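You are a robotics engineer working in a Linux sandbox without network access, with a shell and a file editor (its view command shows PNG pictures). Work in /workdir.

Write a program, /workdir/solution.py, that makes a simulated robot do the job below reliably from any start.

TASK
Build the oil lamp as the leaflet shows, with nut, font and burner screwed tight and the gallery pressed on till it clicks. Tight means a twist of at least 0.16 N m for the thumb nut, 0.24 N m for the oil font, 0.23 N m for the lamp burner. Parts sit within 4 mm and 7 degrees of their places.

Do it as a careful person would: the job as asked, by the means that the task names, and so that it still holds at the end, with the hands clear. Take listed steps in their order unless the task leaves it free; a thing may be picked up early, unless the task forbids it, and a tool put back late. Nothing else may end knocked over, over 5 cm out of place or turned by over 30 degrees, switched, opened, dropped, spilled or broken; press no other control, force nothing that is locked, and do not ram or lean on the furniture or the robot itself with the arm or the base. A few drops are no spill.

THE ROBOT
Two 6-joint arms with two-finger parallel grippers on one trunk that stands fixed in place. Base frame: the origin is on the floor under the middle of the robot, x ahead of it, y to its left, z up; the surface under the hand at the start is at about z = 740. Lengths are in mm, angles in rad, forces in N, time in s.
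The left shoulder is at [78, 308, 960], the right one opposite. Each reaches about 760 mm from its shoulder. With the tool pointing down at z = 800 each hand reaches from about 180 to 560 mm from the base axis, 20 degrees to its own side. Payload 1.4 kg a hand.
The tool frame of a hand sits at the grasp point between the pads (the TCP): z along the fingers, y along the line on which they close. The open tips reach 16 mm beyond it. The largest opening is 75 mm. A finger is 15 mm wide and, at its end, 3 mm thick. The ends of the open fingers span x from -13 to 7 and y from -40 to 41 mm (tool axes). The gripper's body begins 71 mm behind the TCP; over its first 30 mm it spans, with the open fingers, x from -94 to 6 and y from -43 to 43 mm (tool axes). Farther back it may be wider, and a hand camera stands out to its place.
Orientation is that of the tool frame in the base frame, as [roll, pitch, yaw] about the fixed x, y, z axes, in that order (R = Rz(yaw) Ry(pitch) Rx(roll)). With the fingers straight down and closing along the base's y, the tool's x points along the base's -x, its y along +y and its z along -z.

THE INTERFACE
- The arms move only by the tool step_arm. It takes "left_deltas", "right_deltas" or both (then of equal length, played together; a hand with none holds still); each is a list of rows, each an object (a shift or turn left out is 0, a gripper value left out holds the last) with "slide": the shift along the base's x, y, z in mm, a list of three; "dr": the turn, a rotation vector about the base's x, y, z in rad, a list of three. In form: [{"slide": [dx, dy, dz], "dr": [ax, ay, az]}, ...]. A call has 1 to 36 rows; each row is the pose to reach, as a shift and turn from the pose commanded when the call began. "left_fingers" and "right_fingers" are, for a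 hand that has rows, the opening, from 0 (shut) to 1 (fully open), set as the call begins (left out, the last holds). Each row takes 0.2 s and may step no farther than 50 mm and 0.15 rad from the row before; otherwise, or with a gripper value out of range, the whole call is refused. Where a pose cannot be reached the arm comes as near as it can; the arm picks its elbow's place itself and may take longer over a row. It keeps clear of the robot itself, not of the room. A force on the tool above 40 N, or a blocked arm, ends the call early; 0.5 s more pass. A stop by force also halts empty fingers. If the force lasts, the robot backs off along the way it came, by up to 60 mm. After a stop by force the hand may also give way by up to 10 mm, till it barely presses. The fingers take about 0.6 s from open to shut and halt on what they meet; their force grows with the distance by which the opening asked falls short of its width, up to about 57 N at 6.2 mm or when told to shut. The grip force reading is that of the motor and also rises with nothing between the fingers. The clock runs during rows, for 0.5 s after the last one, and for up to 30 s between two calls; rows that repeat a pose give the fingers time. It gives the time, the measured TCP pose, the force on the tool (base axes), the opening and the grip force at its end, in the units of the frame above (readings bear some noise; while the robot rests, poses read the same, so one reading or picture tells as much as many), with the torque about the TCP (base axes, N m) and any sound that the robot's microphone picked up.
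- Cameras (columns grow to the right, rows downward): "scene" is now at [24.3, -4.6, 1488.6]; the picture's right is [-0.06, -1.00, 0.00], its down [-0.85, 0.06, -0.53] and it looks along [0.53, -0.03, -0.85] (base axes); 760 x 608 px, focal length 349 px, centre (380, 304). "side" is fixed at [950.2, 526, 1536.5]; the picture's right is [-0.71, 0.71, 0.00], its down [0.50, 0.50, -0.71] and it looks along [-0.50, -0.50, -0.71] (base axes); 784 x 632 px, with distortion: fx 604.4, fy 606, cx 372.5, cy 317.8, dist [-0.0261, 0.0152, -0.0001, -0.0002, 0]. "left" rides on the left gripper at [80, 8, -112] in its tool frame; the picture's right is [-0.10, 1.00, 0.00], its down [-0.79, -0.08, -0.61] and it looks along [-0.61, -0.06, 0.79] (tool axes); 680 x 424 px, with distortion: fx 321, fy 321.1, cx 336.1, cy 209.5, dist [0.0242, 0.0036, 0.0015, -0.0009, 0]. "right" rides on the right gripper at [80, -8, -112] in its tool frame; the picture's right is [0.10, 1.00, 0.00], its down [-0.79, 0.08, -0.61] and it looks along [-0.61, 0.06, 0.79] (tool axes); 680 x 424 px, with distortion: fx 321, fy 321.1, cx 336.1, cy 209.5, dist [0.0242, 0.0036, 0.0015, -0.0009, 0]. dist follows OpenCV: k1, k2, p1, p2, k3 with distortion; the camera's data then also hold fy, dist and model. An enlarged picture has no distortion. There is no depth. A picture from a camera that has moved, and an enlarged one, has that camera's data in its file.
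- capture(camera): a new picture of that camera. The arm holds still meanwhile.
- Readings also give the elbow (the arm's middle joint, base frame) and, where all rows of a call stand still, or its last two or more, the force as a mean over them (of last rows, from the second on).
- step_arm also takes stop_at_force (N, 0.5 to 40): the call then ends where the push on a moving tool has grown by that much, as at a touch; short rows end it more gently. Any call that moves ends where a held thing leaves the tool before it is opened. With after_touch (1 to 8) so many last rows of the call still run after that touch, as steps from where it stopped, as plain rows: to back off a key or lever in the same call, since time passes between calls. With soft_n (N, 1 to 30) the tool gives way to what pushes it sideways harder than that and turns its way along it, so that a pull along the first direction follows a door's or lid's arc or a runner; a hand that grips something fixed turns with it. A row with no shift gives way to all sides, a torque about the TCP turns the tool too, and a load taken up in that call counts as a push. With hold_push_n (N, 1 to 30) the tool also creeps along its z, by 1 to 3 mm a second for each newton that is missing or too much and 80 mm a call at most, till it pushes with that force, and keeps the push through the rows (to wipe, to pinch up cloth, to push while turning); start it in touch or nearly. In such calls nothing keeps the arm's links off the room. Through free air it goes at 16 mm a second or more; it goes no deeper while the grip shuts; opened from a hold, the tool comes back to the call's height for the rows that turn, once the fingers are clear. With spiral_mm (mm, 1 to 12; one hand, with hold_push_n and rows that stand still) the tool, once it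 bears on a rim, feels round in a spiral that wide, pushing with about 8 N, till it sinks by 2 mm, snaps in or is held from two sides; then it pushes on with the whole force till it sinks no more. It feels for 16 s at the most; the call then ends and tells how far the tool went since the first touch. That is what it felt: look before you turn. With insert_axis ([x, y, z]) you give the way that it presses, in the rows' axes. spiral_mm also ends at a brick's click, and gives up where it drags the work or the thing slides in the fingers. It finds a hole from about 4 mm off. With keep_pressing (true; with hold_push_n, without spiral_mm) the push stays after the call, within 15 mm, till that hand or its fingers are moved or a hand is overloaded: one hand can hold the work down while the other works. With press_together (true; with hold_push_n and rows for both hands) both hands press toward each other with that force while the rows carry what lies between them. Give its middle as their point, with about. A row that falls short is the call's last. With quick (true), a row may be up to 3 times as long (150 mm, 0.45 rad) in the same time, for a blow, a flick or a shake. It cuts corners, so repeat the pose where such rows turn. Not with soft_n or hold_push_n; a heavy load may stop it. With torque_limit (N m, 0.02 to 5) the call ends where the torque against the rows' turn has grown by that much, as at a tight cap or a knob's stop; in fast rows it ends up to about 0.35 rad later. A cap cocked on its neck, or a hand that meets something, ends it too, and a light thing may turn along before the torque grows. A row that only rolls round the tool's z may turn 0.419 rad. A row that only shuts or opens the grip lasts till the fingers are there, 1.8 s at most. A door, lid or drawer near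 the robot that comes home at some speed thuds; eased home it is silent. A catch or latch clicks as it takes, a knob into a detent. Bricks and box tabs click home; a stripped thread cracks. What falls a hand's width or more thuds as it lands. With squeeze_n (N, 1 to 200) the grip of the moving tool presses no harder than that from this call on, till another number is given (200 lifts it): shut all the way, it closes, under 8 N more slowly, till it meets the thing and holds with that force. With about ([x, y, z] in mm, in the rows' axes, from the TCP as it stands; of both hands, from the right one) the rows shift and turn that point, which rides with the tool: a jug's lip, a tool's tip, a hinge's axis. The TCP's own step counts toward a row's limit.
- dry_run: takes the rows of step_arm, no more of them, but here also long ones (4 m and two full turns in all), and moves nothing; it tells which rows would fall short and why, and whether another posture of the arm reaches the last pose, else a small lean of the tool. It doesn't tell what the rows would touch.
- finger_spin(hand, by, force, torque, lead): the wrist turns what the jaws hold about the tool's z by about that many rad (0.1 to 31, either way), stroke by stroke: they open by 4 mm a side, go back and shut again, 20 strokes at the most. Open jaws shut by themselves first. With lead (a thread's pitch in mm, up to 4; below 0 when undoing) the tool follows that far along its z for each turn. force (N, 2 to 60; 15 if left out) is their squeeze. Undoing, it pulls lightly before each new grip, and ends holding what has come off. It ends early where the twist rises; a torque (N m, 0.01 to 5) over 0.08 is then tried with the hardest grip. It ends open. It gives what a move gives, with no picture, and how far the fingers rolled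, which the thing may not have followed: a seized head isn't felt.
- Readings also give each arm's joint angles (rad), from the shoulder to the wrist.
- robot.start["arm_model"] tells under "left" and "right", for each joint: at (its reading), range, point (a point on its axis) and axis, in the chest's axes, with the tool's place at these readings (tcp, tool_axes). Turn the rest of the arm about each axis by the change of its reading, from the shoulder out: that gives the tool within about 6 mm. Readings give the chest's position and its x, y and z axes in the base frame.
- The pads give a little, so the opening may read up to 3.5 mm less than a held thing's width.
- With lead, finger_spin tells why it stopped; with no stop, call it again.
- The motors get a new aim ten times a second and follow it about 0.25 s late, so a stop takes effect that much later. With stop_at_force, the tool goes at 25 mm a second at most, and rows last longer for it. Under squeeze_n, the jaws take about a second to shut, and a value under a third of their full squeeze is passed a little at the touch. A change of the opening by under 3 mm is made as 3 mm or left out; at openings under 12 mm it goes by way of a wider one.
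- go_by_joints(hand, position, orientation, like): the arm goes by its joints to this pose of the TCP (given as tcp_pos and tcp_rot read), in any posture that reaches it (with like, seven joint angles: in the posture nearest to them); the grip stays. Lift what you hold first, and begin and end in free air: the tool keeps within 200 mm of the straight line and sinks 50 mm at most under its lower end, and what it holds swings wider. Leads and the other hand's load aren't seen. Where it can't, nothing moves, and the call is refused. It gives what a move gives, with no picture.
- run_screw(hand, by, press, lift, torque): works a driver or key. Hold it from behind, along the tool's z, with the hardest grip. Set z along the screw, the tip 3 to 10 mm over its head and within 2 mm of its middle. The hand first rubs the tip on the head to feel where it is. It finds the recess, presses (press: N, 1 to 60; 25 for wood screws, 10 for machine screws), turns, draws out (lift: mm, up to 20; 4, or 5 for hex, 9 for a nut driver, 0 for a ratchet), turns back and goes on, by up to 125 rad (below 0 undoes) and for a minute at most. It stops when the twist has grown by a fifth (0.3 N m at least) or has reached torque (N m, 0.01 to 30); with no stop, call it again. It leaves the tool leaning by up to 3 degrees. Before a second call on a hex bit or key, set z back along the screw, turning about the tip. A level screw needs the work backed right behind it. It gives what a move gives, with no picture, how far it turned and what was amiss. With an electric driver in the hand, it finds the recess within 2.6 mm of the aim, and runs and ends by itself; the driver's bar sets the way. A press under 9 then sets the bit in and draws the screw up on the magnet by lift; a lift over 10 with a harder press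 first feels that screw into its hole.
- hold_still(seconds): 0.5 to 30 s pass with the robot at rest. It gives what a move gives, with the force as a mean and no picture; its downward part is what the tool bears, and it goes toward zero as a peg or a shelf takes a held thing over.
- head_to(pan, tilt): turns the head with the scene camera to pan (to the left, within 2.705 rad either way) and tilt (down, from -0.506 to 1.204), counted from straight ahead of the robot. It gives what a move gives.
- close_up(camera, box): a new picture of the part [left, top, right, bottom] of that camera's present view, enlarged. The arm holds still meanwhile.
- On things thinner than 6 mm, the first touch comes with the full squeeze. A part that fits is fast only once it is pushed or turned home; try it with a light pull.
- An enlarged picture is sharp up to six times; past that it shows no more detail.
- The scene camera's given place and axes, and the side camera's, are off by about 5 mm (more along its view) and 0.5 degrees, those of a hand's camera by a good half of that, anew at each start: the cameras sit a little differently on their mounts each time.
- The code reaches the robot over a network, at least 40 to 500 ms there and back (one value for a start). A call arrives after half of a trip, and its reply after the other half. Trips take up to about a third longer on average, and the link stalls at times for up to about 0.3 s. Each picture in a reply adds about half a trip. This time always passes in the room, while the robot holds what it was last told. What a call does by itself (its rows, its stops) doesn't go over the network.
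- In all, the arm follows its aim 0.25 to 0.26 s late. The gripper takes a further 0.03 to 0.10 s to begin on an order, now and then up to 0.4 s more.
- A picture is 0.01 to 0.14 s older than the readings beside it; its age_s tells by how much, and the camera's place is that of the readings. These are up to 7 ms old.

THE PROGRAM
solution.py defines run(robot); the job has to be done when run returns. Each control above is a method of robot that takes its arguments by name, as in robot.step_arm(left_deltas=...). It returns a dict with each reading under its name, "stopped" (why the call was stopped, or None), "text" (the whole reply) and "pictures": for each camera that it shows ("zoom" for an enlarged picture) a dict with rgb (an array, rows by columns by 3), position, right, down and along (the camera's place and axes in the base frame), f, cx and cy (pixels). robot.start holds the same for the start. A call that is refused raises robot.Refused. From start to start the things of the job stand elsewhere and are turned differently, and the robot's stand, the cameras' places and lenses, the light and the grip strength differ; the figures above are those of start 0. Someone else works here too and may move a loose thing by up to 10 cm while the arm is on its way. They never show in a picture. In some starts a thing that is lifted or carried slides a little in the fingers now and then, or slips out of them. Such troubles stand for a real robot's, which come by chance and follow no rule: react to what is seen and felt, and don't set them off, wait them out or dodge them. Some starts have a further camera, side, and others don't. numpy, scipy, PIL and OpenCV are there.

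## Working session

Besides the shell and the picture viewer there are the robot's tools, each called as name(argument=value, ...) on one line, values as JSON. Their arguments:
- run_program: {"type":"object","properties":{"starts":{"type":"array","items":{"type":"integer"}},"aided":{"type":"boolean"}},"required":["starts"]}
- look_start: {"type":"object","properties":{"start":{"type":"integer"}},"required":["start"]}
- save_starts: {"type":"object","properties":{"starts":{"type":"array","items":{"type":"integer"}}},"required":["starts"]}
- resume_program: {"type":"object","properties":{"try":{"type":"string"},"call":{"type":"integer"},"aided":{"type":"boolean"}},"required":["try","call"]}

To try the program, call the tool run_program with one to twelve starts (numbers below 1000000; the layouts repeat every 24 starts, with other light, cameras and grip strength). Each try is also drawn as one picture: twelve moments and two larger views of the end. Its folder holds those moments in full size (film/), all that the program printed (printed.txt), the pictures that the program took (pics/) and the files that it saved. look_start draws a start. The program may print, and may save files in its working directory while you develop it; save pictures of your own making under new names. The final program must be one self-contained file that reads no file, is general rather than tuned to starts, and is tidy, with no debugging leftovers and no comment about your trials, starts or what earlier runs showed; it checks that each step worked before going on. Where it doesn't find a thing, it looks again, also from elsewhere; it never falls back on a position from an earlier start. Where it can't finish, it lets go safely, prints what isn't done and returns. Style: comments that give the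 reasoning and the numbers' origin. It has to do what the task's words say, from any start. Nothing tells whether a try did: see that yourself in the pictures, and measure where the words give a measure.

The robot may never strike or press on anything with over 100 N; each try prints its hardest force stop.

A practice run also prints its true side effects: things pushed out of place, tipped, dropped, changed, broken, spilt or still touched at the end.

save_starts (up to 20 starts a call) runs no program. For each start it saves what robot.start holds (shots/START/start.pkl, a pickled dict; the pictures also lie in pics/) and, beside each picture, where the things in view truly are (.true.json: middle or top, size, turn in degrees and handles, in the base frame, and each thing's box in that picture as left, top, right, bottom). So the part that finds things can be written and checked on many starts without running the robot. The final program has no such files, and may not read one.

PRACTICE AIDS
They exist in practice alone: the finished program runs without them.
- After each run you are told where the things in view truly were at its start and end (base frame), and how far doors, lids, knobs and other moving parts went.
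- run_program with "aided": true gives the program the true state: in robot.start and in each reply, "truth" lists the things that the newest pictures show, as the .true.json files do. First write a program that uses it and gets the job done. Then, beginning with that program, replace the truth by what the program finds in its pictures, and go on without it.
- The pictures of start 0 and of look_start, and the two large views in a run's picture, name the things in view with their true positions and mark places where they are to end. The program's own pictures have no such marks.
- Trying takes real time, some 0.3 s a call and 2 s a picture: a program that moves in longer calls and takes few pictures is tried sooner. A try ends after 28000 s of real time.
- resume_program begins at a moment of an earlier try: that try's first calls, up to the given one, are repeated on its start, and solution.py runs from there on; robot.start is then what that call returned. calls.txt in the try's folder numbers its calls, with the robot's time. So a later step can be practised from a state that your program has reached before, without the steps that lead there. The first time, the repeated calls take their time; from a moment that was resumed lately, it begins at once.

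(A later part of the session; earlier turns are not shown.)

```bash
cd /workdir; cat src/7_rig.py src/8_scout.py
```

```text
# ---------------------------------------------------------------------------- moving and looking

FRICTION_LAG = 0.003        # rad by which a joint stops short of its command


def stated_pose(reply, hand):
    return pose(Rotation.from_euler('xyz', reply[hand + '_tcp_rot']).as_matrix(), reply[hand + '_tcp_pos'])


def between(A, B, steps):
    """The poses of a straight move from A to B, without A."""
    return [nudge(A, difference(B, A) * (k + 1) / steps) for k in range(steps)]


def steps_for(A, B, mm, rad):
    x = difference(B, A)
    return int(max(norm(x[3:]) / mm, norm(x[:3]) / rad)) + 1


class Rig:
    """The robot's controls, in terms of true poses."""

    def __init__(self, robot):
        self.robot = robot
        self.lens = {camera: View.of(camera, robot.start['pictures'][camera]) for camera in ('scene', *SIDE)}
        self.command = {hand: stated_pose(robot.start, hand) for hand in SIDE}
        self.world = World({hand: inv(self.command[hand]) @ self.lens[hand].stated for hand in SIDE})
        self.table = None
        self.bias = {hand: np.zeros(6) for hand in SIDE}
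        self.calibrated, self.clicked = set(), False
        self.note(robot.start)

    def note(self, reply):
        self.reply = reply
        for hand in SIDE:
            self.world.move_arm(hand, inverse(hand, stated_pose(reply, hand)))
            self.world.width[hand] = reply[hand + '_grip_width']

    def call(self, control, **arguments):
        try:
            reply = getattr(self.robot, control)(**arguments)
        except self.robot.Refused as refusal:
            raise Trouble(f'{control} was refused: {refusal}') from refusal
        self.clicked |= any('heard' in line and ('snap' in line or 'click' in line)
                            for line in reply.get('text', '').splitlines())
        if 'left_tcp_pos' in reply:
            self.note(reply)
        return reply

    def held(self, hand):
        return next(iter(self.world.borne_by(hand)), None)

    def balls(self, hand, opening=0):
        load = [part_balls(name, self.world.local[name]) for name in self.world.borne_by(hand)]
        return np.vstack(load + [hand_balls(self.world, hand, max(opening, self.world.width[hand]))])

    def space(self, hand, skip=()):
        return Space(self.world, self.table, hand, skip)

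    def take_over(self, hand):
        """Rows count from the robot's last command, which isn't known after a stop. A move by
        the joints to where the hand is makes it known again."""
        self.command[hand] = stated_pose(self.reply, hand)
        self.bias[hand] = np.zeros(6)
        self.call('go_by_joints', hand=hand, position=list(self.reply[hand + '_tcp_pos']),
                  orientation=list(self.reply[hand + '_tcp_rot']), like=list(self.reply[hand + '_joint angles']))

    def send(self, hand, poses, opening=None, **options):
        """Commands tool poses as the robot reads them. Gives True if the torque limit ended it."""
        rows = []
        for A, B in zip([self.command[hand], *poses], poses):
            rows += between(A, B, steps_for(A, B, 49, 0.148))
        if opening is not None:
            options[hand + '_fingers'] = float(np.clip(opening / 75, 0, 1))
        for first in range(0, len(rows), 36):
            chunk = rows[first:first + 36]
            deltas = [difference(T, self.command[hand]).tolist() for T in chunk]
            reply = self.call('step_arm', **{hand + '_deltas': [{'dr': x[:3], 'slide': x[3:]} for x in deltas]},
                              **options)
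            self.command[hand] = chunk[-1]
            stop = reply['stopped'] or ('it was out of reach' if 'out of reach' in reply['text'] else None)
            if stop:
                self.take_over(hand)
                if 'torque grew' in stop:
                    return True
                if 'left the tool' in stop and self.held(hand):
                    self.world.forget(self.held(hand))
                raise Trouble(f'the {hand} arm stopped: {stop}')
        return False

    def aim(self, hand, q, before, push, point):
        """The command that brings the soft joints to q, against friction and the load's weight,
        and makes a point of the tool push down with so many N."""
        torques = joint_torques(hand, q, [0, 0, -push], point) - self.world.load_torques(hand, q)
        lag = FRICTION_LAG * np.clip((q - before) / 0.0008, -1, 1)
        return (q + self.bias[hand] + lag + torques / STIFFNESS).clip(LOWEST + 0.01, HIGHEST - 0.01)

    def follow(self, hand, path, push=0.0, point=TIPS, **options):
        """Leads the joints through some readings, one a row."""
        steps = zip(path, [self.world.q[hand], *path], np.broadcast_to(push, len(path)))
        return self.send(hand, [forward(hand, self.aim(hand, *step, point)) for step in steps], **options)

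    def sweep(self, hand, postures, pace=50, **options):
        """Straight joint moves that ease in and out, at up to pace mm a row."""
        path = []
        for a, b in zip([self.world.q[hand], *postures], postures):
            tools = forward(hand, np.linspace(a, b, 9))
            count = sum(max(norm(x[3:]) / pace, norm(x[:3]) / 0.15) for x in map(difference, tools[1:], tools))
            t = np.linspace(0, 1, int(1.3 * count) + 2)[1:, None]
            path += list(a + (b - a) * (t + 3 * t ** 2 - 2 * t ** 3) / 2)
        self.follow(hand, path, **options)

    def way(self, hand, start, goals, opening=None, margin=24):
        """The postures that lead round all obstacles to a goal, or to the first of some that the
        hand can get to."""
        space, balls = self.space(hand), self.balls(hand, opening or 0)
        for goal in np.atleast_2d(goals)[:30:5]:
            for share in (1, 0.35):
                path = space.route(start, goal, balls, share * margin)
                if path is not None:
                    return path
        raise Trouble(f'the {hand} arm finds no way')

    def travel(self, hand, goals, opening=None, margin=24):
        """Goes that way; with a load, at half the pace."""
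        path = self.way(hand, self.world.q[hand], goals, opening, margin)
        self.sweep(hand, path, 25 if self.held(hand) else 50, opening=opening)

    def hop(self, hand, T, height):
        """Lifts a heavy load, carries it and sets it down at the tool pose T, all in one call: the
        arm gives by up to 100 mm under it, and at rest the robot takes that for being blocked."""
        world, part = self.world, PARTS[self.held(hand)]
        stops = [self.reading_for(hand, U) for U in (up(height) @ world.pose(hand), up(height) @ T, T)]
        postures = np.array([world.q[hand], stops[0], *self.way(hand, *stops[:2]), stops[2]])
        lengths = norm(np.diff(postures, axis=0) * SWING)
        lengths[[0, -1]] = lengths.sum() / 6        # up and down, it goes slowly
        along = np.r_[0, np.cumsum(lengths)] / lengths.sum()
        path = np.transpose([np.interp(np.arange(-2, 31) / 27, along, column) for column in postures.T])
        resting = np.r_[0.7, 0.4, 0.15, np.zeros(26), 0.15, 0.4, 0.7, 1]     # the table's share of the weight
        self.follow(hand, path, 9.81 * part.kg * resting, apply(world.local[self.held(hand)], part.mass_centre))

    def park(self, hand):
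        if not self.parked(hand):
            free = self.space(hand).route(self.world.q[hand], PARKED, self.balls(hand), 24) is not None
            if not free and not self.parked(OTHER[hand]):
                self.travel(OTHER[hand], PARKED)
            self.travel(hand, PARKED)

    def parked(self, hand):
        return np.abs(self.world.q[hand] - PARKED).max() < 0.05

    def reading_for(self, hand, T):
        q = self.world.reading_for(hand, T)
        if not in_range(q, 0.01):
            raise Trouble(f'the {hand} arm falls short')
        return q

    def glide(self, hand, T, pace=15, **options):
        """Moves the tool straight to a true pose, at so many mm a row."""
        A, B = forward(hand, self.world.q[hand]), forward(hand, self.reading_for(hand, T))
        self.follow(hand, inverse(hand, np.array(between(A, B, steps_for(A, B, pace, 0.08)))), **options)

    def settle(self, hand, T, point, within, tries=6):
        """Brings a point of the tool to where it is in the pose T. Each call ends a few mrad
        off at random, so it tries again, and learns what the misses have in common."""
        for _ in range(tries):
            miss = norm((apply(T, point) - apply(self.world.pose(hand), point)) * [1, 1, 0.6])
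            if miss < within:
                return
            goal = self.reading_for(hand, T)
            self.glide(hand, T)
            gain = 0.5 if miss < 4 else 0.25
            self.bias[hand] = (self.bias[hand] + gain * (goal - self.world.q[hand])).clip(-0.025, 0.025)

    def fingers(self, hand, opening, squeeze=200):
        """Opens or shuts the grip where the hand is, and ends any push of the arm."""
        self.follow(hand, [self.world.q[hand]] * 3, opening=opening, squeeze_n=squeeze)

    def back_off(self, hand):
        """Draws an empty hand away from what it is near, along the freest of some lines."""
        tool = self.world.pose(hand)
        back, top = -tool[:3, 2], EYE[2, :3]
        ways = unit(np.array([back + 0.3 * top, back, top, back * [1, 1, 0] + 0.1 * top, tool[:3, 0]]))
        steps = np.array([4, 9, 15, 22, 30, 40, 50])
        readings = self.space(hand).readings(shift(steps[:, None, None] * ways) @ tool)
        gaps = self.space(hand).clearance(readings, self.balls(hand), 12)
        merit = np.where(in_range(readings), gaps + 4 * gaps.clip(None, 2), -20).sum(0) - np.arange(len(ways))
        best = merit.argmax()
        reached = steps[np.cumprod(in_range(readings[:, best])) > 0]
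        if len(reached):
            self.glide(hand, shift(reached[-1] * ways[best]) @ tool)

    def picture(self, camera, point=None, radius=None):
        """The camera's whole view, or so many mm round a point enlarged."""
        if point is None:
            view = View.of(camera, self.call('capture', camera=camera)['pictures'][camera])
        else:
            lens = self.lens[camera]
            X = apply(inv(self.world.eye(lens)), point)
            half = lens.size * np.clip(radius * lens.f[0] / max(X[2], 1) / lens.size[1], 1 / 12, 1 / 2)
            middle = lens.project(X).clip(half, lens.size - half)
            box = np.r_[middle - half, middle + half].tolist()
            view = View.of(camera, self.call('close_up', camera=camera, box=box)['pictures']['zoom'])
        if camera in SIDE:
            self.world.move_arm(camera, inverse(camera, view.stated @ inv(self.world.mount[camera])))
        return view

    def look(self, camera, point=None, radius=None):
        return self.world.observe(self.picture(camera, point, radius))


# ---------------------------------------------------------------------------- keeping track

class Scout:
    """Finds the things, and keeps checking that they are where they should be."""

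    def __init__(self, rig):
        self.rig, self.world = rig, rig.world

    def begin(self):
        rig = self.rig
        for hand in SIDE:
            rig.take_over(hand)
            rig.sweep(hand, [PARKED], opening=75)
        rig.call('head_to', pan=0.0, tilt=1.0)
        whole = rig.lens['scene'] = rig.picture('scene')
        rig.table = Table(whole)
        find(self.world, rig.table, [whole], ['leaflet'], least=0.3)
        find(self.world, rig.table, self.tiles(), self.lost())

    def lost(self):
        return [name for name in PARTS if name not in self.world.local and name != 'leaflet']

    def tiles(self):
        """The table top in eight enlarged pictures."""
        table = self.rig.table
        xy = grid([-0.5, 0.5], [-0.75, -0.25, 0.25, 0.75]) * table.half
        return [self.rig.picture('scene', point, 210) for point in apply(table.T, joined(xy, 20))]

    def close_look(self, camera, name):
        return self.rig.look(camera, self.world.middle(name), PARTS[name].reach + 40)

    def calibrate(self, hand):
        """Learns an arm's errors by viewing the known things from seven unlike postures. Till then
        the hand may be 40 mm from where it is read, so it stays high."""
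        rig, world = self.rig, self.world
        points = np.array([world.middle(name) for name in world.local if name != 'leaflet'])
        space = rig.space(hand)
        postures = np.vstack([space.viewpoints(point, [300, 380], [0.7, 1.0, 1.3], 80)[0]
                              for point in points[np.argsort(distance(hand, points))[:10:2]]])
        X = moved(np.linalg.inv(forward(hand, postures) @ world.mount[hand]), joined(points, 0))[..., :3]
        counts = (rig.lens[hand].inside(X, 30) & (X[..., 1] < 0) & (norm(X) < 550)).sum(1)
        postures = postures[np.argsort(-counts)[:max((counts >= 5).sum(), 40)]]
        novelty, good = np.full(len(postures), 9.0), 0
        for _ in range(14):
            posture = postures[novelty.argmax()]
            novelty = np.minimum(novelty, norm(postures - posture))
            rig.travel(hand, posture, margin=70)
            good += fitting(world.observe(rig.picture(hand), least=4)) >= 4
            if good == 7:
                return rig.park(hand)
        raise Trouble(f'the {hand} camera does not show the things')

    def check(self, camera, name=None, close=False):
        """Takes a picture to see that all is in its place. The thing that is wanted must show in
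        it, or else in an enlarged one. At other things that seem gone, the head looks closely."""
        shares = self.close_look(camera, name) if close else self.rig.look(camera)
        if name and shares.get(name, 0) < SEEN:
            self.world.jostle(name, 1.5)
            if self.close_look(camera, name).get(name, 0) < SEEN:
                raise Trouble(f'the {name} is not where it should be')
        for other in self.world.borne_by(None):
            if other not in ('leaflet', name) and shares.get(other, 1) < 0.3:
                self.world.stray(other, 2)
                if self.close_look('scene', other).get(other, 1) < 0.4:
                    raise Trouble(f'the {other} is no longer where it was')

    def survey(self):
        """Checks all that is on the table, and looks for what is gone: with the head, then on
        the lamp, then with the hands from other sides."""
        rig, world = self.rig, self.world
        for hand in SIDE:
            rig.park(hand)
        tiles = self.tiles()
        loose = [name for name in world.borne_by(None) if name != 'leaflet']
        for name in loose:
            world.jostle(name, 2)
        results = [world.observe(tile) for tile in tiles]
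        for name in loose:
            if max([shares[name] for shares in results if name in shares], default=1) < SEEN:
                if name == 'base':
                    self.find_lamp(tiles)
                else:
                    world.forget(name)
        for name in find(world, rig.table, tiles, self.lost(), fallen=True):
            self.examine(name)
        for name in self.lost():
            self.hunt(name)

    def find_lamp(self, tiles):
        """Finds the base anew, and takes along what is on it."""
        world = self.world
        before, stack = world.pose('base'), {name: world.local[name] for name in world.borne_by('base')}
        for name in [*stack, 'base']:
            world.forget(name)
        now = world.pose('base') if find(world, self.rig.table, tiles, ['base'], least=0.35) else before
        quarters = round((yaw_of(before) - yaw_of(now)) / (np.pi / 2))
        world.put('base', now @ spin(quarters * np.pi / 2), turn=0.03, side=3)
        for name, T in stack.items():
            world.put(name, world.pose('base') @ T, 'base', turn=0.1, side=0.5, axial=1)

    def view_from(self, hand, point, distances, elevations, side=None):
        """Brings a hand's camera to see a point, if it can; best from the azimuth side."""
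        postures, choices = self.rig.space(hand).viewpoints(point, distances, elevations, 30)
        cost = norm(postures - self.world.q[hand]) * 0.1 + np.abs(choices[:, 3]) * 0.2
        if side is not None:
            cost += np.abs(wrap(choices[:, 0] - side))
        if len(cost):
            self.rig.travel(hand, postures[np.argsort(cost)], 75)
        return len(cost) > 0

    def examine(self, name):
        """From above, a part that is upside down looks much like an upright one. So one that may
        have fallen is viewed from near and low."""
        rig, world = self.rig, self.world
        before, point = world.pose(name), world.middle(name)
        hand = min(SIDE, key=lambda hand: distance(hand, point))
        rig.park(OTHER[hand])
        if PARTS[name].seat and self.view_from(hand, point, [260, 330], [0.6, 0.8]):
            rig.look(hand)
            view = rig.picture(hand, point, PARTS[name].reach + 50)
            world.forget(name)
            if not find(world, rig.table, [view], [name], True, point, 20):
                world.put(name, before)
                world.jostle(name, 5)

    def hunt(self, name):
        """Looks for a thing that the head doesn't see, beginning where it was last."""
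        rig, world = self.rig, self.world
        points = joined(rig.table.points(250, 110), TABLE)
        points = points[np.argsort(norm(points - world.last_seen.get(name, points.mean(0))))]
        if 'base' in world.local and PARTS[name].seat:
            point = apply(world.pose('base'), [0, 0, (PARTS[name].seat + world.lamp_top()) / 2])
            for hand in SIDE:
                rig.park(OTHER[hand])
                if self.view_from(hand, point, [330, 400], [0.3, 0.5]):
                    rig.look(hand)
                    if self.find_on_lamp(name, rig.picture(hand, point, 120)):
                        return
        for point in points:
            for hand in SIDE:
                rig.park(OTHER[hand])
                if self.view_from(hand, point, [330, 400], [0.9, 1.3], SIDE[hand] * np.pi / 2):
                    view = rig.picture(hand)
                    world.observe(view)
                    if find(world, rig.table, [view], [name], True, point, 220):
                        return self.examine(name)

    def find_on_lamp(self, name, view):
        """Looks for a part all along the lamp's axis."""
        world, part = self.world, PARTS[name]
        world.forget(name)
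        lamp, eye = world.pose('base'), world.eye(view)
        screens = [piece for pieces in world.screens(view).values() for piece in pieces]
        coarse = view.coarse(part, norm(lamp[:3, 3] - eye[:3, 3]))
        fits = [best_shift(coarse, eye, part.body, lamp @ up(z), np.array([lamp[:3, 2], eye[:3, 0]]), [9, 9],
                           others=screens) for z in np.arange(part.seat, world.lamp_top() + 10, 15)]
        if self.try_out(name, 'base', fits, view):
            return True
        world.forget(name)
        return False

    def try_out(self, name, parent, fits, view):
        """Starts from the best three of some (score, pose) in turn, till the part fits the view."""
        for _, T in sorted(fits, key=lambda fit: -fit[0])[:3]:
            self.world.put(name, T, parent, tilt=0.08, turn=0.1, side=2.5, axial=2.5)
            if self.world.observe(view, [name]).get(name, 0) > SEEN + 0.1:
                return True
        return False

    def check_hold(self, hand):
        """Sees how a part lies in the fingers now: it may have slid, or swung between the pads."""
        rig, world = self.rig, self.world
        name = rig.held(hand)
        part = PARTS[name]
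        world.loosen(name, tilt=0.03, turn=0.03, side=1.5, axial=3)
        view = rig.picture(hand, world.middle(name), part.reach + 35)
        if world.observe(view).get(name, 0) > SEEN + 0.1:
            return
        before, tool, eye = world.pose(name), world.pose(hand), world.eye(view)
        pads, coarse = tool @ shift([0, 0, 8]), view.coarse(part, norm(world.middle(name) - eye[:3, 3]))
        fits = [best_shift(coarse, eye, part.pieces, pads @ pose(ry(swing)) @ inv(pads) @ before,
                           tool[:3, [0, 2]].T, [30, 30], others=world.screens(view)[hand])
                for swing in np.arange(-0.8, 0.8, part.turn_step / 2)]
        if not self.try_out(name, hand, fits, view):
            world.put(name, before, hand, tilt=0.05, turn=0.05, side=2, axial=3)
            if world.observe(view).get(name, 0) < SEEN - 0.1:
                raise Trouble(f'the {name} is not to be seen in the fingers')
```

```bash
cd /workdir; cat src/1_geometry.py src/2_shapes.py
```

```text
"""Builds the oil lamp of the leaflet with the two-armed robot.

The arms are soft and their readings are off by degrees, while the parts fit to a millimetre or
two. So all is done by sight: the outline of each part is matched to the edges in the pictures,
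and one Kalman filter keeps the poses of the things together with the errors of the arms and
cameras. One hand works, the other watches from the side.

The base is first set down midway before the robot, where both arms can reach the top of the
finished lamp. Then each part is fetched, put on, screwed or pressed, and checked. Whatever is
not where it should be is looked for again, and stood upright if it has fallen.

Units are mm, rad, N and N m; a pose is a 4 x 4 matrix.
"""
from collections import namedtuple
from functools import cached_property, partial

import cv2
import numpy as np
from scipy.sparse.csgraph import dijkstra
from scipy.spatial import ConvexHull
from scipy.spatial.distance import cdist
from scipy.spatial.transform import Rotation

DEG = np.pi / 180
TABLE = 740.0
SIDE = {'left': 1, 'right': -1}
OTHER = {'left': 'right', 'right': 'left'}
EYE = np.eye(4)


class Trouble(Exception):
    """A step did not go as planned; the robot has to look again before it goes on."""


# ---------------------------------------------------------------------------- geometry

def rot(vector):
    return cv2.Rodrigues(np.array(vector, float))[0]


def rotvec(R):
    return Rotation.from_matrix(R).as_rotvec()


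def axis_turn(k, angle):
    """The rotation about the k-th axis. Like most of what follows, it also takes arrays."""
    R = np.zeros(np.shape(angle) + (3, 3))
    i, j, c, s = (k + 1) % 3, (k + 2) % 3, np.cos(angle), np.sin(angle)
    R[..., k, k], R[..., i, i], R[..., j, j], R[..., i, j], R[..., j, i] = 1, c, c, -s, s
    return R


rx, ry, rz = [partial(axis_turn, k) for k in range(3)]


def pose(R, p=0):
    T = np.zeros(np.broadcast_shapes(R.shape[:-2], np.shape(p)[:-1]) + (4, 4))
    T[..., :3, :3], T[..., :3, 3], T[..., 3, 3] = R, p, 1
    return T


def shift(p):
    return pose(EYE[:3, :3], p)


def up(dz):
    return shift(np.multiply.outer(dz, EYE[2, :3]))


def spin(angle):
    return pose(rz(angle))


def inv(T):
    return pose(T[:3, :3].T, -T[:3, :3].T @ T[:3, 3])


def apply(T, points):
    return np.asarray(points) @ T[:3, :3].T + T[:3, 3]


def norm(v):
    return np.linalg.norm(v, axis=-1)


def unit(v):
    return v / np.maximum(norm(v), 1e-9)[..., None]


def step_of(x):
    """The pose of a small step x = [turn, shift]."""
    return pose(rot(x[:3]), x[3:])


def nudge(T, x):
    """T turned about its own origin and shifted, both in the outer axes."""
    return pose(rot(x[:3]) @ T[:3, :3], T[:3, 3] + x[3:])


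def difference(T, T0):
    """The nudge that takes T0 to T."""
    return np.r_[rotvec(T[:3, :3] @ T0[:3, :3].T), T[:3, 3] - T0[:3, 3]]


def twists(p, R=EYE[:3, :3]):
    """As columns, the spatial twists of turning about p and of shifting, along the axes R."""
    B = np.zeros((6, 6))
    B[:3, :3] = B[3:, 3:] = R
    B[3:, :3] = np.cross(p, R.T).T
    return B


def yaw_of(T):
    return np.arctan2(T[1, 0], T[0, 0])


def tilt_of(T):
    return np.arccos(np.clip(T[..., 2, 2], -1, 1))


def level(T):
    """T stood upright, with its turn about the vertical kept."""
    return pose(rz(np.arctan2(T[1, 0] - T[0, 1], T[0, 0] + T[1, 1])), T[:3, 3])


def wrap(angle):
    return (angle + np.pi) % (2 * np.pi) - np.pi


def joined(rows, last):
    """The rows with one more column."""
    shape = np.broadcast_shapes(np.shape(rows)[:-1], np.shape(last))
    return np.concatenate([np.broadcast_to(rows, shape + np.shape(rows)[-1:]),
                           np.broadcast_to(last, shape)[..., None]], -1)


def grid(*values):
    """Each combination of the values, as a row."""
    return np.stack(np.meshgrid(*values, indexing='ij'), -1).reshape(-1, len(values))


# ---------------------------------------------------------------------------- the arms' build

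# Link lengths and joint ranges as in robot.start['arm_model'], without its idle third joint.
UPPER_ARM, FOREARM, CRANK, WRIST_LINK = 264.0, np.hypot(245, 60), np.arctan2(60, 245), 74.0
WRIST = np.array([-44.0, 0, -166.3])
LOWEST = np.array([-2.58, -1.536, CRANK + 0.12, -1.536, -1.536, -2.059])
HIGHEST = np.array([2.58, 2.059, 3.054, 1.536, 1.536, 2.059])
# N m per rad, measured as the joints' lag behind their command under known loads.
STIFFNESS = np.array([80.0, 80, 80, 10, 10, 10])


def shoulder(hand):
    return np.array([60.0, 300 * SIDE[hand], 960])


def linkage(hand, q):
    """The tool's pose, and a point on each joint's axis with that axis."""
    pan, lift, elbow, pitch, yaw, roll = np.moveaxis(q, -1, 0)
    Z = rz(pan)
    p1 = shoulder(hand) + 20 * Z[..., 0]
    p2 = p1 + UPPER_ARM * (Z @ ry(lift))[..., 2]
    p3 = p2 + FOREARM * (Z @ ry(lift + elbow - CRANK))[..., 2]
    R3 = Z @ ry(lift + elbow + pitch)
    p4 = p3 + WRIST_LINK * R3[..., 2]
    R = R3 @ rx(yaw) @ rz(roll)
    axes = np.stack([Z[..., 2], Z[..., 1], Z[..., 1], Z[..., 1], R3[..., 0], R[..., 2]], -2)
    return pose(R, p4 - R @ WRIST), np.stack([shoulder(hand) + 0 * p1, p1, p2, p3, p4, p4], -2), axes


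def bends(joints, axes):
    """The corners of the arm: the forearm is cranked at the elbow, and a motor juts from the wrist."""
    run = joints[..., 3, :] - joints[..., 2, :]
    crank = np.sin(CRANK) * (np.sin(CRANK) * run + np.cos(CRANK) * np.cross(run, axes[..., 2, :]))
    corners = joints[..., [1, 2, 2, 3, 4, 4], :]
    corners[..., 2, :] += crank
    corners[..., 5, :] -= 75 * axes[..., 4, :]
    return corners


def forward(hand, q):
    return linkage(hand, q)[0]


def inverse(hand, T):
    """The joint angles of a tool pose, elbow up. If it is too far, the elbow is straight."""
    x, y, z = np.moveaxis(T[..., :3, 3] + T[..., :3, :3] @ WRIST - shoulder(hand), -1, 0)
    pan = np.arctan2(y, x)
    M = rz(-pan) @ T[..., :3, :3]
    pitch = np.arctan2(M[..., 0, 2], M[..., 2, 2]) % (2 * np.pi)
    out, high = np.hypot(x, y) - 20 - WRIST_LINK * np.sin(pitch), z - WRIST_LINK * np.cos(pitch)
    c = np.clip((out ** 2 + high ** 2 - UPPER_ARM ** 2 - FOREARM ** 2) / (2 * UPPER_ARM * FOREARM), -1, 1)
    bend = np.arccos(c)
    lift = np.arctan2(out, high) - np.arctan2(FOREARM * np.sin(bend), UPPER_ARM + FOREARM * c)
    return np.stack([pan, lift, bend + CRANK, pitch - lift - bend - CRANK,
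                     np.arcsin(np.clip(-M[..., 1, 2], -1, 1)), np.arctan2(M[..., 1, 0], M[..., 1, 1])], -1)


def in_range(q, margin=0.05):
    return ((q > LOWEST + margin) & (q < HIGHEST - margin)).all(-1)


def joint_torques(hand, q, force, point):
    """What a force on a point of the tool does to each joint."""
    T, P, A = linkage(hand, q)
    return np.cross(A, apply(T, point) - P) @ force / 1000


def weight_torques(T, P, A):
    """The same for the arm's own weight; rough masses do, as their effect is calibrated."""
    middles = np.vstack([P[0], (P[1:4] + P[2:5]) / 2, P[4], apply(T, [-30, 0, -110])])
    kg = np.array([0, 1.2, 0.9, 0.45, 0.4, 0.8])
    moments = np.array([kg[j:] @ (middles[j:] - P[j]) for j in range(6)])
    return (np.cross(moments, [0, 0, -9.81e-3]) * A).sum(1)


def heading(hand, point):
    d = point[..., :2] - shoulder(hand)[:2]
    return np.arctan2(d[..., 1], d[..., 0])


def distance(hand, point):
    return norm(point[..., :2] - shoulder(hand)[:2])


def lean(azimuth, tilt):
    """The fingers pointing down, tilted toward an azimuth, and closing on a level line."""
    return rz(azimuth) @ ry(np.pi - tilt)


def azimuth_of(tool):
    return np.arctan2(-tool[..., 0, 1], tool[..., 1, 1])


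# ---------------------------------------------------------------------------- shapes

class Turned:
    """A body of revolution. Its profile runs counter-clockwise in (r, z); a third number marks
    a corner that is rounded and shows no line."""

    def __init__(self, profile):
        self.p = np.array([v[:2] for v in profile], float)
        self.sharp = np.array([len(v) == 2 for v in profile])
        self.d = np.roll(self.p, -1, 0) - self.p
        self.n = unit(np.c_[self.d[:, 1], -self.d[:, 0]])
        self.corner_n = unit(self.n + np.roll(self.n, 1, 0))
        self.faces = np.flatnonzero(2 * self.p[:, 0] + self.d[:, 0] > 0)
        self.centre = np.array([0, 0, (self.p[:, 1].max() + self.p[:, 1].min()) / 2])
        self.reach = norm(self.p - self.centre[1:]).max()
        self.points = self.swing(self.p, np.arange(4)[:, None] * np.pi / 2).reshape(-1, 3)

    @staticmethod
    def swing(flat, angle):
        """Profile points or normals, turned about the axis."""
        return np.stack(np.broadcast_arrays(flat[..., 0] * np.cos(angle), flat[..., 0] * np.sin(angle),
                                            flat[..., 1]), -1)

    def along(self, i, spacing):
        count = max(1, round(norm(self.d[i]) / spacing))
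        return self.p[i] + (np.arange(count)[:, None] + 0.5) / count * self.d[i]

    def edges(self, eye, spacing):
        """Points of the lines that show from the eye, with their tangents and surface normals."""
        out = []
        rho, azimuth = np.hypot(eye[0], eye[1]), np.arctan2(eye[1], eye[0])
        for i, (r, z) in enumerate(self.p):
            if r > 0:
                count = max(12, int(2 * np.pi * r / spacing))
                a = (np.arange(count) + 0.5) * 2 * np.pi / count
                toward = np.c_[rho * np.cos(a) - r, np.full(count, eye[2] - z)]
                before, after = toward @ self.n[i - 1] > 0, toward @ self.n[i] > 0
                a = azimuth + a[before | after if self.sharp[i] else before != after]
                out.append((self.swing(self.p[i], a), self.swing(EYE[0, :2], a + np.pi / 2),
                            self.swing(self.corner_n[i], a)))
            nr, nz = self.n[i]
            grazing = nr * r - nz * (eye[2] - z)
            if i in self.faces and abs(grazing) < abs(nr) * rho:
                points = self.along(i, spacing)
                for sign in (1, -1):
                    a = np.full(len(points), azimuth + sign * np.arccos(grazing / (nr * rho)))
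                    out.append((self.swing(points, a), self.swing(unit(self.d[i]), a),
                                self.swing(self.n[i], a)))
        return [np.vstack(column) for column in zip(*out)]

    def hides(self, X, eye):
        """Which of the sight lines from the points X to the eye cut one of its cones."""
        D = eye - X
        p, d, n = self.p[self.faces], self.d[self.faces], self.n[self.faces]
        A, B, C = [(u[:, :2] * v[:, :2]).sum(1)[:, None] for u, v in ((D, D), (X, D), (X, X))]
        e, g, m = (n * p).sum(1) - n[:, 1] * X[:, 2:], -n[:, 1] * D[:, 2:], n[:, 0] ** 2
        a, b, c = m * A - g * g, m * B - e * g, m * C - e * e
        square = np.where(m < 1e-9, 0, b * b - a * c)
        hit = np.zeros(len(X), bool)
        for sign in (1, -1):
            t = (sign * np.sqrt(np.abs(square)) - b) / np.where(np.abs(a) < 1e-9, 1e-9, a)
            r = np.sqrt(np.abs(A * t * t + 2 * B * t + C)) - p[:, 0]
            z = X[:, 2:] + t * D[:, 2:] - p[:, 1]
            share = (r * d[:, 0] + z * d[:, 1]) / (d * d).sum(1)
            hit |= ((square >= 0) & (t > 0) & (t < 1) & (share >= 0) & (share <= 1)
                    & (np.abs(r * n[:, 0] + z * n[:, 1]) < 0.05)).any(1)
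        return hit

    def skin(self, spacing):
        """Points all over the surface, with their normals."""
        out = []
        for i in self.faces:
            for point in self.along(i, spacing):
                a = np.linspace(0, 2 * np.pi, max(4, int(2 * np.pi * point[0] / spacing)), False)
                out.append(np.c_[self.swing(point, a + i), self.swing(self.n[i], a + i)])
        return np.vstack(out)

    @cached_property
    def distances(self):
        """The distance to it over (r, z) in half millimetres; z begins 80 mm below its foot."""
        outside = np.ones((680, 300), np.uint8)
        cv2.fillPoly(outside, [np.round((self.p + [0, 80]) * 32).astype(np.int32)], 0, shift=4)
        return cv2.distanceTransform(outside, cv2.DIST_L2, cv2.DIST_MASK_PRECISE) / 2

    def gap(self, X):
        return self.distances[(2 * X[:, 2] + 160.5).clip(0, 679).astype(int),
                              (2 * np.hypot(X[:, 0], X[:, 1]) + 0.5).clip(0, 299).astype(int)]


class Convex:
    """The convex body round some points."""

    def __init__(self, points):
        self.points = np.array(points, float)
        self.planes = ConvexHull(self.points).equations
        self.centre = (self.points.min(0) + self.points.max(0)) / 2
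        self.reach = norm(self.points - self.centre).max()

    def hides(self, X, eye):
        height = X @ self.planes[:, :3].T + self.planes[:, 3]
        rate = (eye - X) @ self.planes[:, :3].T
        t = -height / np.where(np.abs(rate) < 1e-9, 1e-9, rate)
        return np.where(rate < 0, t, 0).max(1).clip(0) < np.where(rate > 0, t, 1).min(1).clip(None, 1)


class Box(Convex):
    """A box round the origin; core holds its half sides."""

    def __init__(self, *sides):
        self.core = np.array(sides) / 2
        super().__init__((np.array(list(np.ndindex(2, 2, 2))) * 2 - 1) * self.core)

    def along(self, k, spacing):
        count = max(1, round(2 * self.core[k] / spacing))
        return ((np.arange(count) + 0.5) * 2 / count - 1) * self.core[k]

    def edges(self, eye, spacing):
        out = []
        for k in range(3):
            axis, run = EYE[k, :3], self.along(k, spacing)[:, None]
            for corner in self.points[self.points[:, k] > 0] * (1 - axis):
                out.append((corner + run * axis, 0 * run + axis, 0 * run + unit(np.sign(corner))))
        return [np.vstack(column) for column in zip(*out)]

    def skin(self, spacing):
        out = []
        for k in range(3):
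            face = np.insert(grid(*[self.along(j, spacing) for j in range(3) if j != k]), k, 0, 1)
            out += [np.c_[face + side * self.core, 0 * face + side] for side in (EYE[k, :3], -EYE[k, :3])]
        return np.vstack(out)

    def gap(self, X):
        return norm((np.abs(X) - self.core).clip(0))


def turned(*profile):
    return Turned(profile), EYE


def slab(depth, width, height, T=EYE):
    return Box(depth, width, height), T @ up(height / 2)


def bar(start, end, radius, azimuth=0.0):
    """A round bar between two points (r, z) of the half plane at an azimuth."""
    d = np.subtract(end, start)
    shape = Turned([(0, 0), (radius, 0), (radius, norm(d)), (0, norm(d))])
    return shape, spin(azimuth) @ pose(ry(np.arctan2(*d)), [start[0], 0, start[1]])


class Grip:
    """Where the pads close: at a height on the part, over a width, so deep along the tool's z,
    and on its axis or on a wall that far out."""

    def __init__(self, height, width, depth, out=0.0):
        self.height, self.width, self.out = height, width, out
        self.point = np.array([1.0, 0, depth])      # the pads' middle lies at x = 1
        self.opening = min(75, width + 16)

    def tool(self, T, azimuth, tilt):
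        """The tool's pose that takes a part at T."""
        R = lean(azimuth, tilt)
        return pose(R, apply(T, [0, 0, self.height]) + self.out * R[..., 1] - R @ self.point)


class Part:
    """A thing's shape and how to handle it. Its frame has z along its axis, from its foot.

    seat is the height of its foot over the table in the finished lamp, mouth the height at
    which it begins to go on. A part with a twist is screwed down the last mm, its thread.
    period is the turn after which it looks the same, 0 if it is round.
    """

    def __init__(self, pieces, colours, grips=(), seat=0.0, mouth=168.0, kg=0.0, squeeze=200,
                 thread=0.0, twist=0.0, period=0.0, reversible=False, glass=False):
        self.pieces, self.colours, self.grips = pieces, colours.split(), grips
        self.seat, self.mouth, self.kg, self.squeeze = seat, mouth, kg, squeeze
        self.rest, self.twist = seat + thread, twist
        self.period, self.reversible, self.glass = period, reversible, glass
        self.turn_step = 0.07 if glass else 0.13        # faint edges need a finer search
        self.body = [(shape, P) for shape, P in pieces if P[2, 2] > 0.8]
        self.trim = [(shape, P) for shape, P in pieces if P[2, 2] <= 0.8]       # spokes, knob
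        corners = np.vstack([apply(P, shape.points) for shape, P in pieces])
        self.height, self.radius = corners[:, 2].max(), norm(corners[:, :2]).max()
        self.middle = np.array([0, 0, self.height / 2])
        self.reach = norm(corners - self.middle).max()
        self.spacing = np.clip(self.reach / 6, 3, 10)
        self.skin = self.surface(self.spacing)
        # The centre of mass, as an integral over the surface (Gauss), and its height over the
        # table for each degree of tilt: the part comes to rest in the dips of that curve.
        z, nz = self.surface(self.spacing / 3)[:, [2, 5]].T
        self.mass_centre = np.array([0, 0, (z * z * nz).sum() / (2 * z * nz).sum()])
        rim = np.vstack([apply(P, shape.points) for shape, P in self.body]) - self.mass_centre
        tilts = np.arange(181)[:, None] * DEG
        self.rise = (norm(rim[:, :2]) * np.sin(tilts) - rim[:, 2] * np.cos(tilts)).max(1)

    def surface(self, spacing):
        skins = [(shape.skin(spacing), P) for shape, P in self.pieces]
        return np.vstack([np.c_[apply(P, s[:, :3]), s[:, 3:] @ P[:3, :3].T] for s, P in skins])

    def resting_tilt(self, tilt):
        """The tilt at which it comes to rest when it is let go at a tilt."""
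        k = round(tilt / DEG)
        while True:
            lower = min(range(max(0, k - 2), min(181, k + 3)), key=lambda j: self.rise[j])
            if self.rise[lower] >= self.rise[k]:
                return k * DEG
            k = lower

    def lying(self, R, xy=(0, 0), floor=TABLE):
        """Its pose when it is turned by R and touches the floor, its centre of mass over xy."""
        height = np.interp(tilt_of(R) / DEG, np.arange(181), self.rise)
        return pose(R, joined(xy, floor + height) - R @ self.mass_centre)


def wall_grips(height, thickness, depth, radius):
    return [Grip(height, thickness, depth, side * radius) for side in (1, -1)]


# The profiles were measured in close pictures from several sides, the seats and mouths on the
# built lamp, the weights from the arm's sag. The parts stand in the leaflet's order. Low parts
# are held by the fingers' last 6 mm, to keep the tips off what lies below.
PARTS = {
    'base': Part([slab(130, 130, 20), turned((0, 20), (4, 20), (4, 165), (2, 168), (0, 168))],
                 'green brass', [Grip(135, 8, 0)], kg=0.75, period=np.pi / 2),
    'dome': Part([turned((4.5, 0), (28, 0), (28, 8.8), (20.2, 16), (11, 19.5, 0), (4.5, 20))],
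                 'brass', [Grip(7.5, 56, 10.5)], seat=20, squeeze=30),
    'black ring': Part([turned((4.5, 0), (10, 0, 0), (17, 2), (17, 12), (10, 14, 0), (4.5, 14))],
                       'dark', [Grip(8, 34, 10.5)], seat=40, squeeze=30, reversible=True),
    'stem': Part([turned((4.5, 0), (13.4, 0), (19.9, 7.1, 0), (19.9, 17.8, 0), (11.5, 32.2, 0),
                         (13.1, 38), (4.5, 38))],
                 'pale', [Grip(13, 40, 7)], seat=54, squeeze=30),
    'brass ring': Part([turned((4.5, 0), (8, 0, 0), (14, 2), (14, 10), (8, 12, 0), (4.5, 12))],
                       'brass', [Grip(7.5, 28, 10.5)], seat=92, squeeze=30, reversible=True),
    'bead': Part([turned((4.5, 0), (12.1, 0), (18.7, 6.2), (18.7, 17.8), (12.1, 24), (4.5, 24))],
                 'green', [Grip(12, 37.4, 8)], seat=104, squeeze=30, reversible=True),
    'cup': Part([turned((4.5, 0), (13, 0), (25, 6.7), (25, 14.1), (4.5, 14.1))],
                'brass', [Grip(10, 50, 10)], seat=128, squeeze=30),
    'nut': Part([turned((4.4, 0), (14, 0), (14, 12), (4.4, 12))],
                'pale blue', [Grip(7.5, 28, 10.5)], seat=143, thread=7, twist=0.16, reversible=True),
    'font': Part([turned((0, 0), (17.3, 0), (17.3, 5), (30.8, 13.2, 0), (33.2, 17.4, 0), (36, 27.4),
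                         (33.2, 36.8, 0), (30.6, 42.8, 0), (21.4, 50, 0), (13.5, 50), (13.5, 71),
                         (12.6, 72), (9.4, 72), (9.4, 60), (0, 60))],
                 'pale brass', [Grip(62, 27, 8)], seat=156, thread=4, twist=0.24, kg=0.3),
    'holder': Part([turned((14.2, 0), (21.2, 0), (21.2, 11.8), (14.2, 11.8)),
                    turned((52.2, 15.2), (62.8, 15.2), (62.8, 25.7), (61.1, 25.7), (58.8, 17.7),
                           (52.2, 17.7))]
                   + [bar(*ends, 1.5, (45 + 90 * k) * DEG) for k in range(4)
                      for ends in (((21, 6), (39, 6)), ((39, 6), (53, 15)))],
                   'brass', [Grip(8, 42.4, 10.5)] + wall_grips(22.5, 3, 12.5, 61.5),
                   seat=206, mouth=228, period=np.pi / 2),
    'burner': Part([turned((0, 0), (19.7, 0), (19.7, 16.2), (6, 16.2), (6, 39), (5.3, 41.5),
                           (4.1, 41.5), (4.1, 20), (0, 20)),
                    bar((19.7, 10), (29.5, 10), 1.3), bar((29.5, 10), (32.3, 10), 5.2)],
                   'brass', [Grip(10, 39.4, 9)], seat=218, mouth=228, thread=4, twist=0.23, period=2 * np.pi),
    'wick': Part([turned((6.5, 0), (9.1, 0), (9.1, 24), (6.5, 24))],
                 'pale', [Grip(16, 18.2, 9)], seat=234, mouth=259.5, squeeze=8, reversible=True),
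    'gallery': Part([turned((10, 0), (24.2, 0), (24.2, 22), (22.6, 22), (22.6, 8), (10, 8))],
                    'copper', [Grip(14, 48.4, 8)], seat=234, mouth=258, squeeze=30),
    'spreader': Part([turned((0, 0), (2.7, 0), (2.7, 13.3), (7, 13.3), (7, 25.5), (9.1, 25.5),
                             (9.1, 27.5), (0, 27.5))],
                     'pale blue', [Grip(25, 18.2, 9)], seat=245, mouth=259.5, squeeze=15),
    'chimney': Part([turned((17.7, 0), (19.7, 0), (19.7, 14, 0), (22.5, 26, 0), (22.5, 34.5, 0),
                            (15.9, 57, 0), (15.9, 112.2), (13.8, 112.2), (13.8, 57, 0), (17.7, 14, 0))],
                    'pale blue', [Grip(90, 31.8, 0)], seat=242, mouth=256, squeeze=30, glass=True),
    'shade': Part([turned((54, 0), (57.2, 0), (57.2, 11.3), (52.4, 32.1, 0), (41.2, 51.3, 0),
                          (29.1, 61), (29.1, 76), (25.9, 76), (25.9, 58), (54, 11.3, 0))],
                  'pale', [Grip(69, 58.2, 9)] + wall_grips(6, 3.2, 9, 55.6), seat=224, mouth=231.7),
    'crown': Part([turned((22.1, 0), (24.5, 0), (24.5, 7), (29.8, 7), (29.8, 19), (27.3, 19))],
                  'brass', [Grip(14.5, 59.6, 10.5)], seat=293, mouth=300, squeeze=30),
    'block': Part([slab(50, 50, 20)], 'wood', period=np.pi / 2),
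    'leaflet': Part([slab(4, 424, 303, pose(ry(31 * DEG)))], 'pale', period=2 * np.pi),
}
ORDER = [name for name, part in PARTS.items() if part.seat]

# The gripper, from the task's figures and its own camera's pictures: (z, thickness, back edge)
# along a finger, whose front edge runs at x = 7.
FINGER_SECTIONS = np.array([(-62, 25, -62), (-18, 11, -30), (16, 3.5, -5)])
TIPS = np.array([7.0, 0, 16])       # where leaning fingertips touch
FINGER = Convex([(x, y, z) for z, thick, back in FINGER_SECTIONS for x in (7, back) for y in (0, thick)])
PALM = Convex([(x, y, z) for x in (-94, 6) for y in (-43, 43) for z in (-62, -88)])
MOTOR = Turned([(0, 0), (29, 0), (29, 100), (0, 100)])
LINKS = [Turned([(0, -20), (40, -20), (40, length + 20), (0, length + 20)])
         for length in (UPPER_ARM, 60, 245, WRIST_LINK, 75)]
CAMERA = Convex(np.vstack([grid([0], [-8, 8], [-97, -113]), grid([68, 108], [-24, 24], [-102, -142])]))


def hand_pieces(width):
    return [(FINGER, shift([0, width / 2, 0])), (PALM, EYE), (MOTOR, shift([-44, 0, -190])),
            (FINGER, shift([0, -width / 2, 0]) @ np.diag([1.0, -1, 1, 1]))]


def arm_pieces(hand, q):
    _, joints, axes = linkage(hand, q)
    corners = bends(joints, axes)
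    return [(link, pose(np.c_[np.cross(axes[1], run), axes[1], run], start))
            for link, run, start in zip(LINKS, unit(np.diff(corners, axis=0)), corners)]
```

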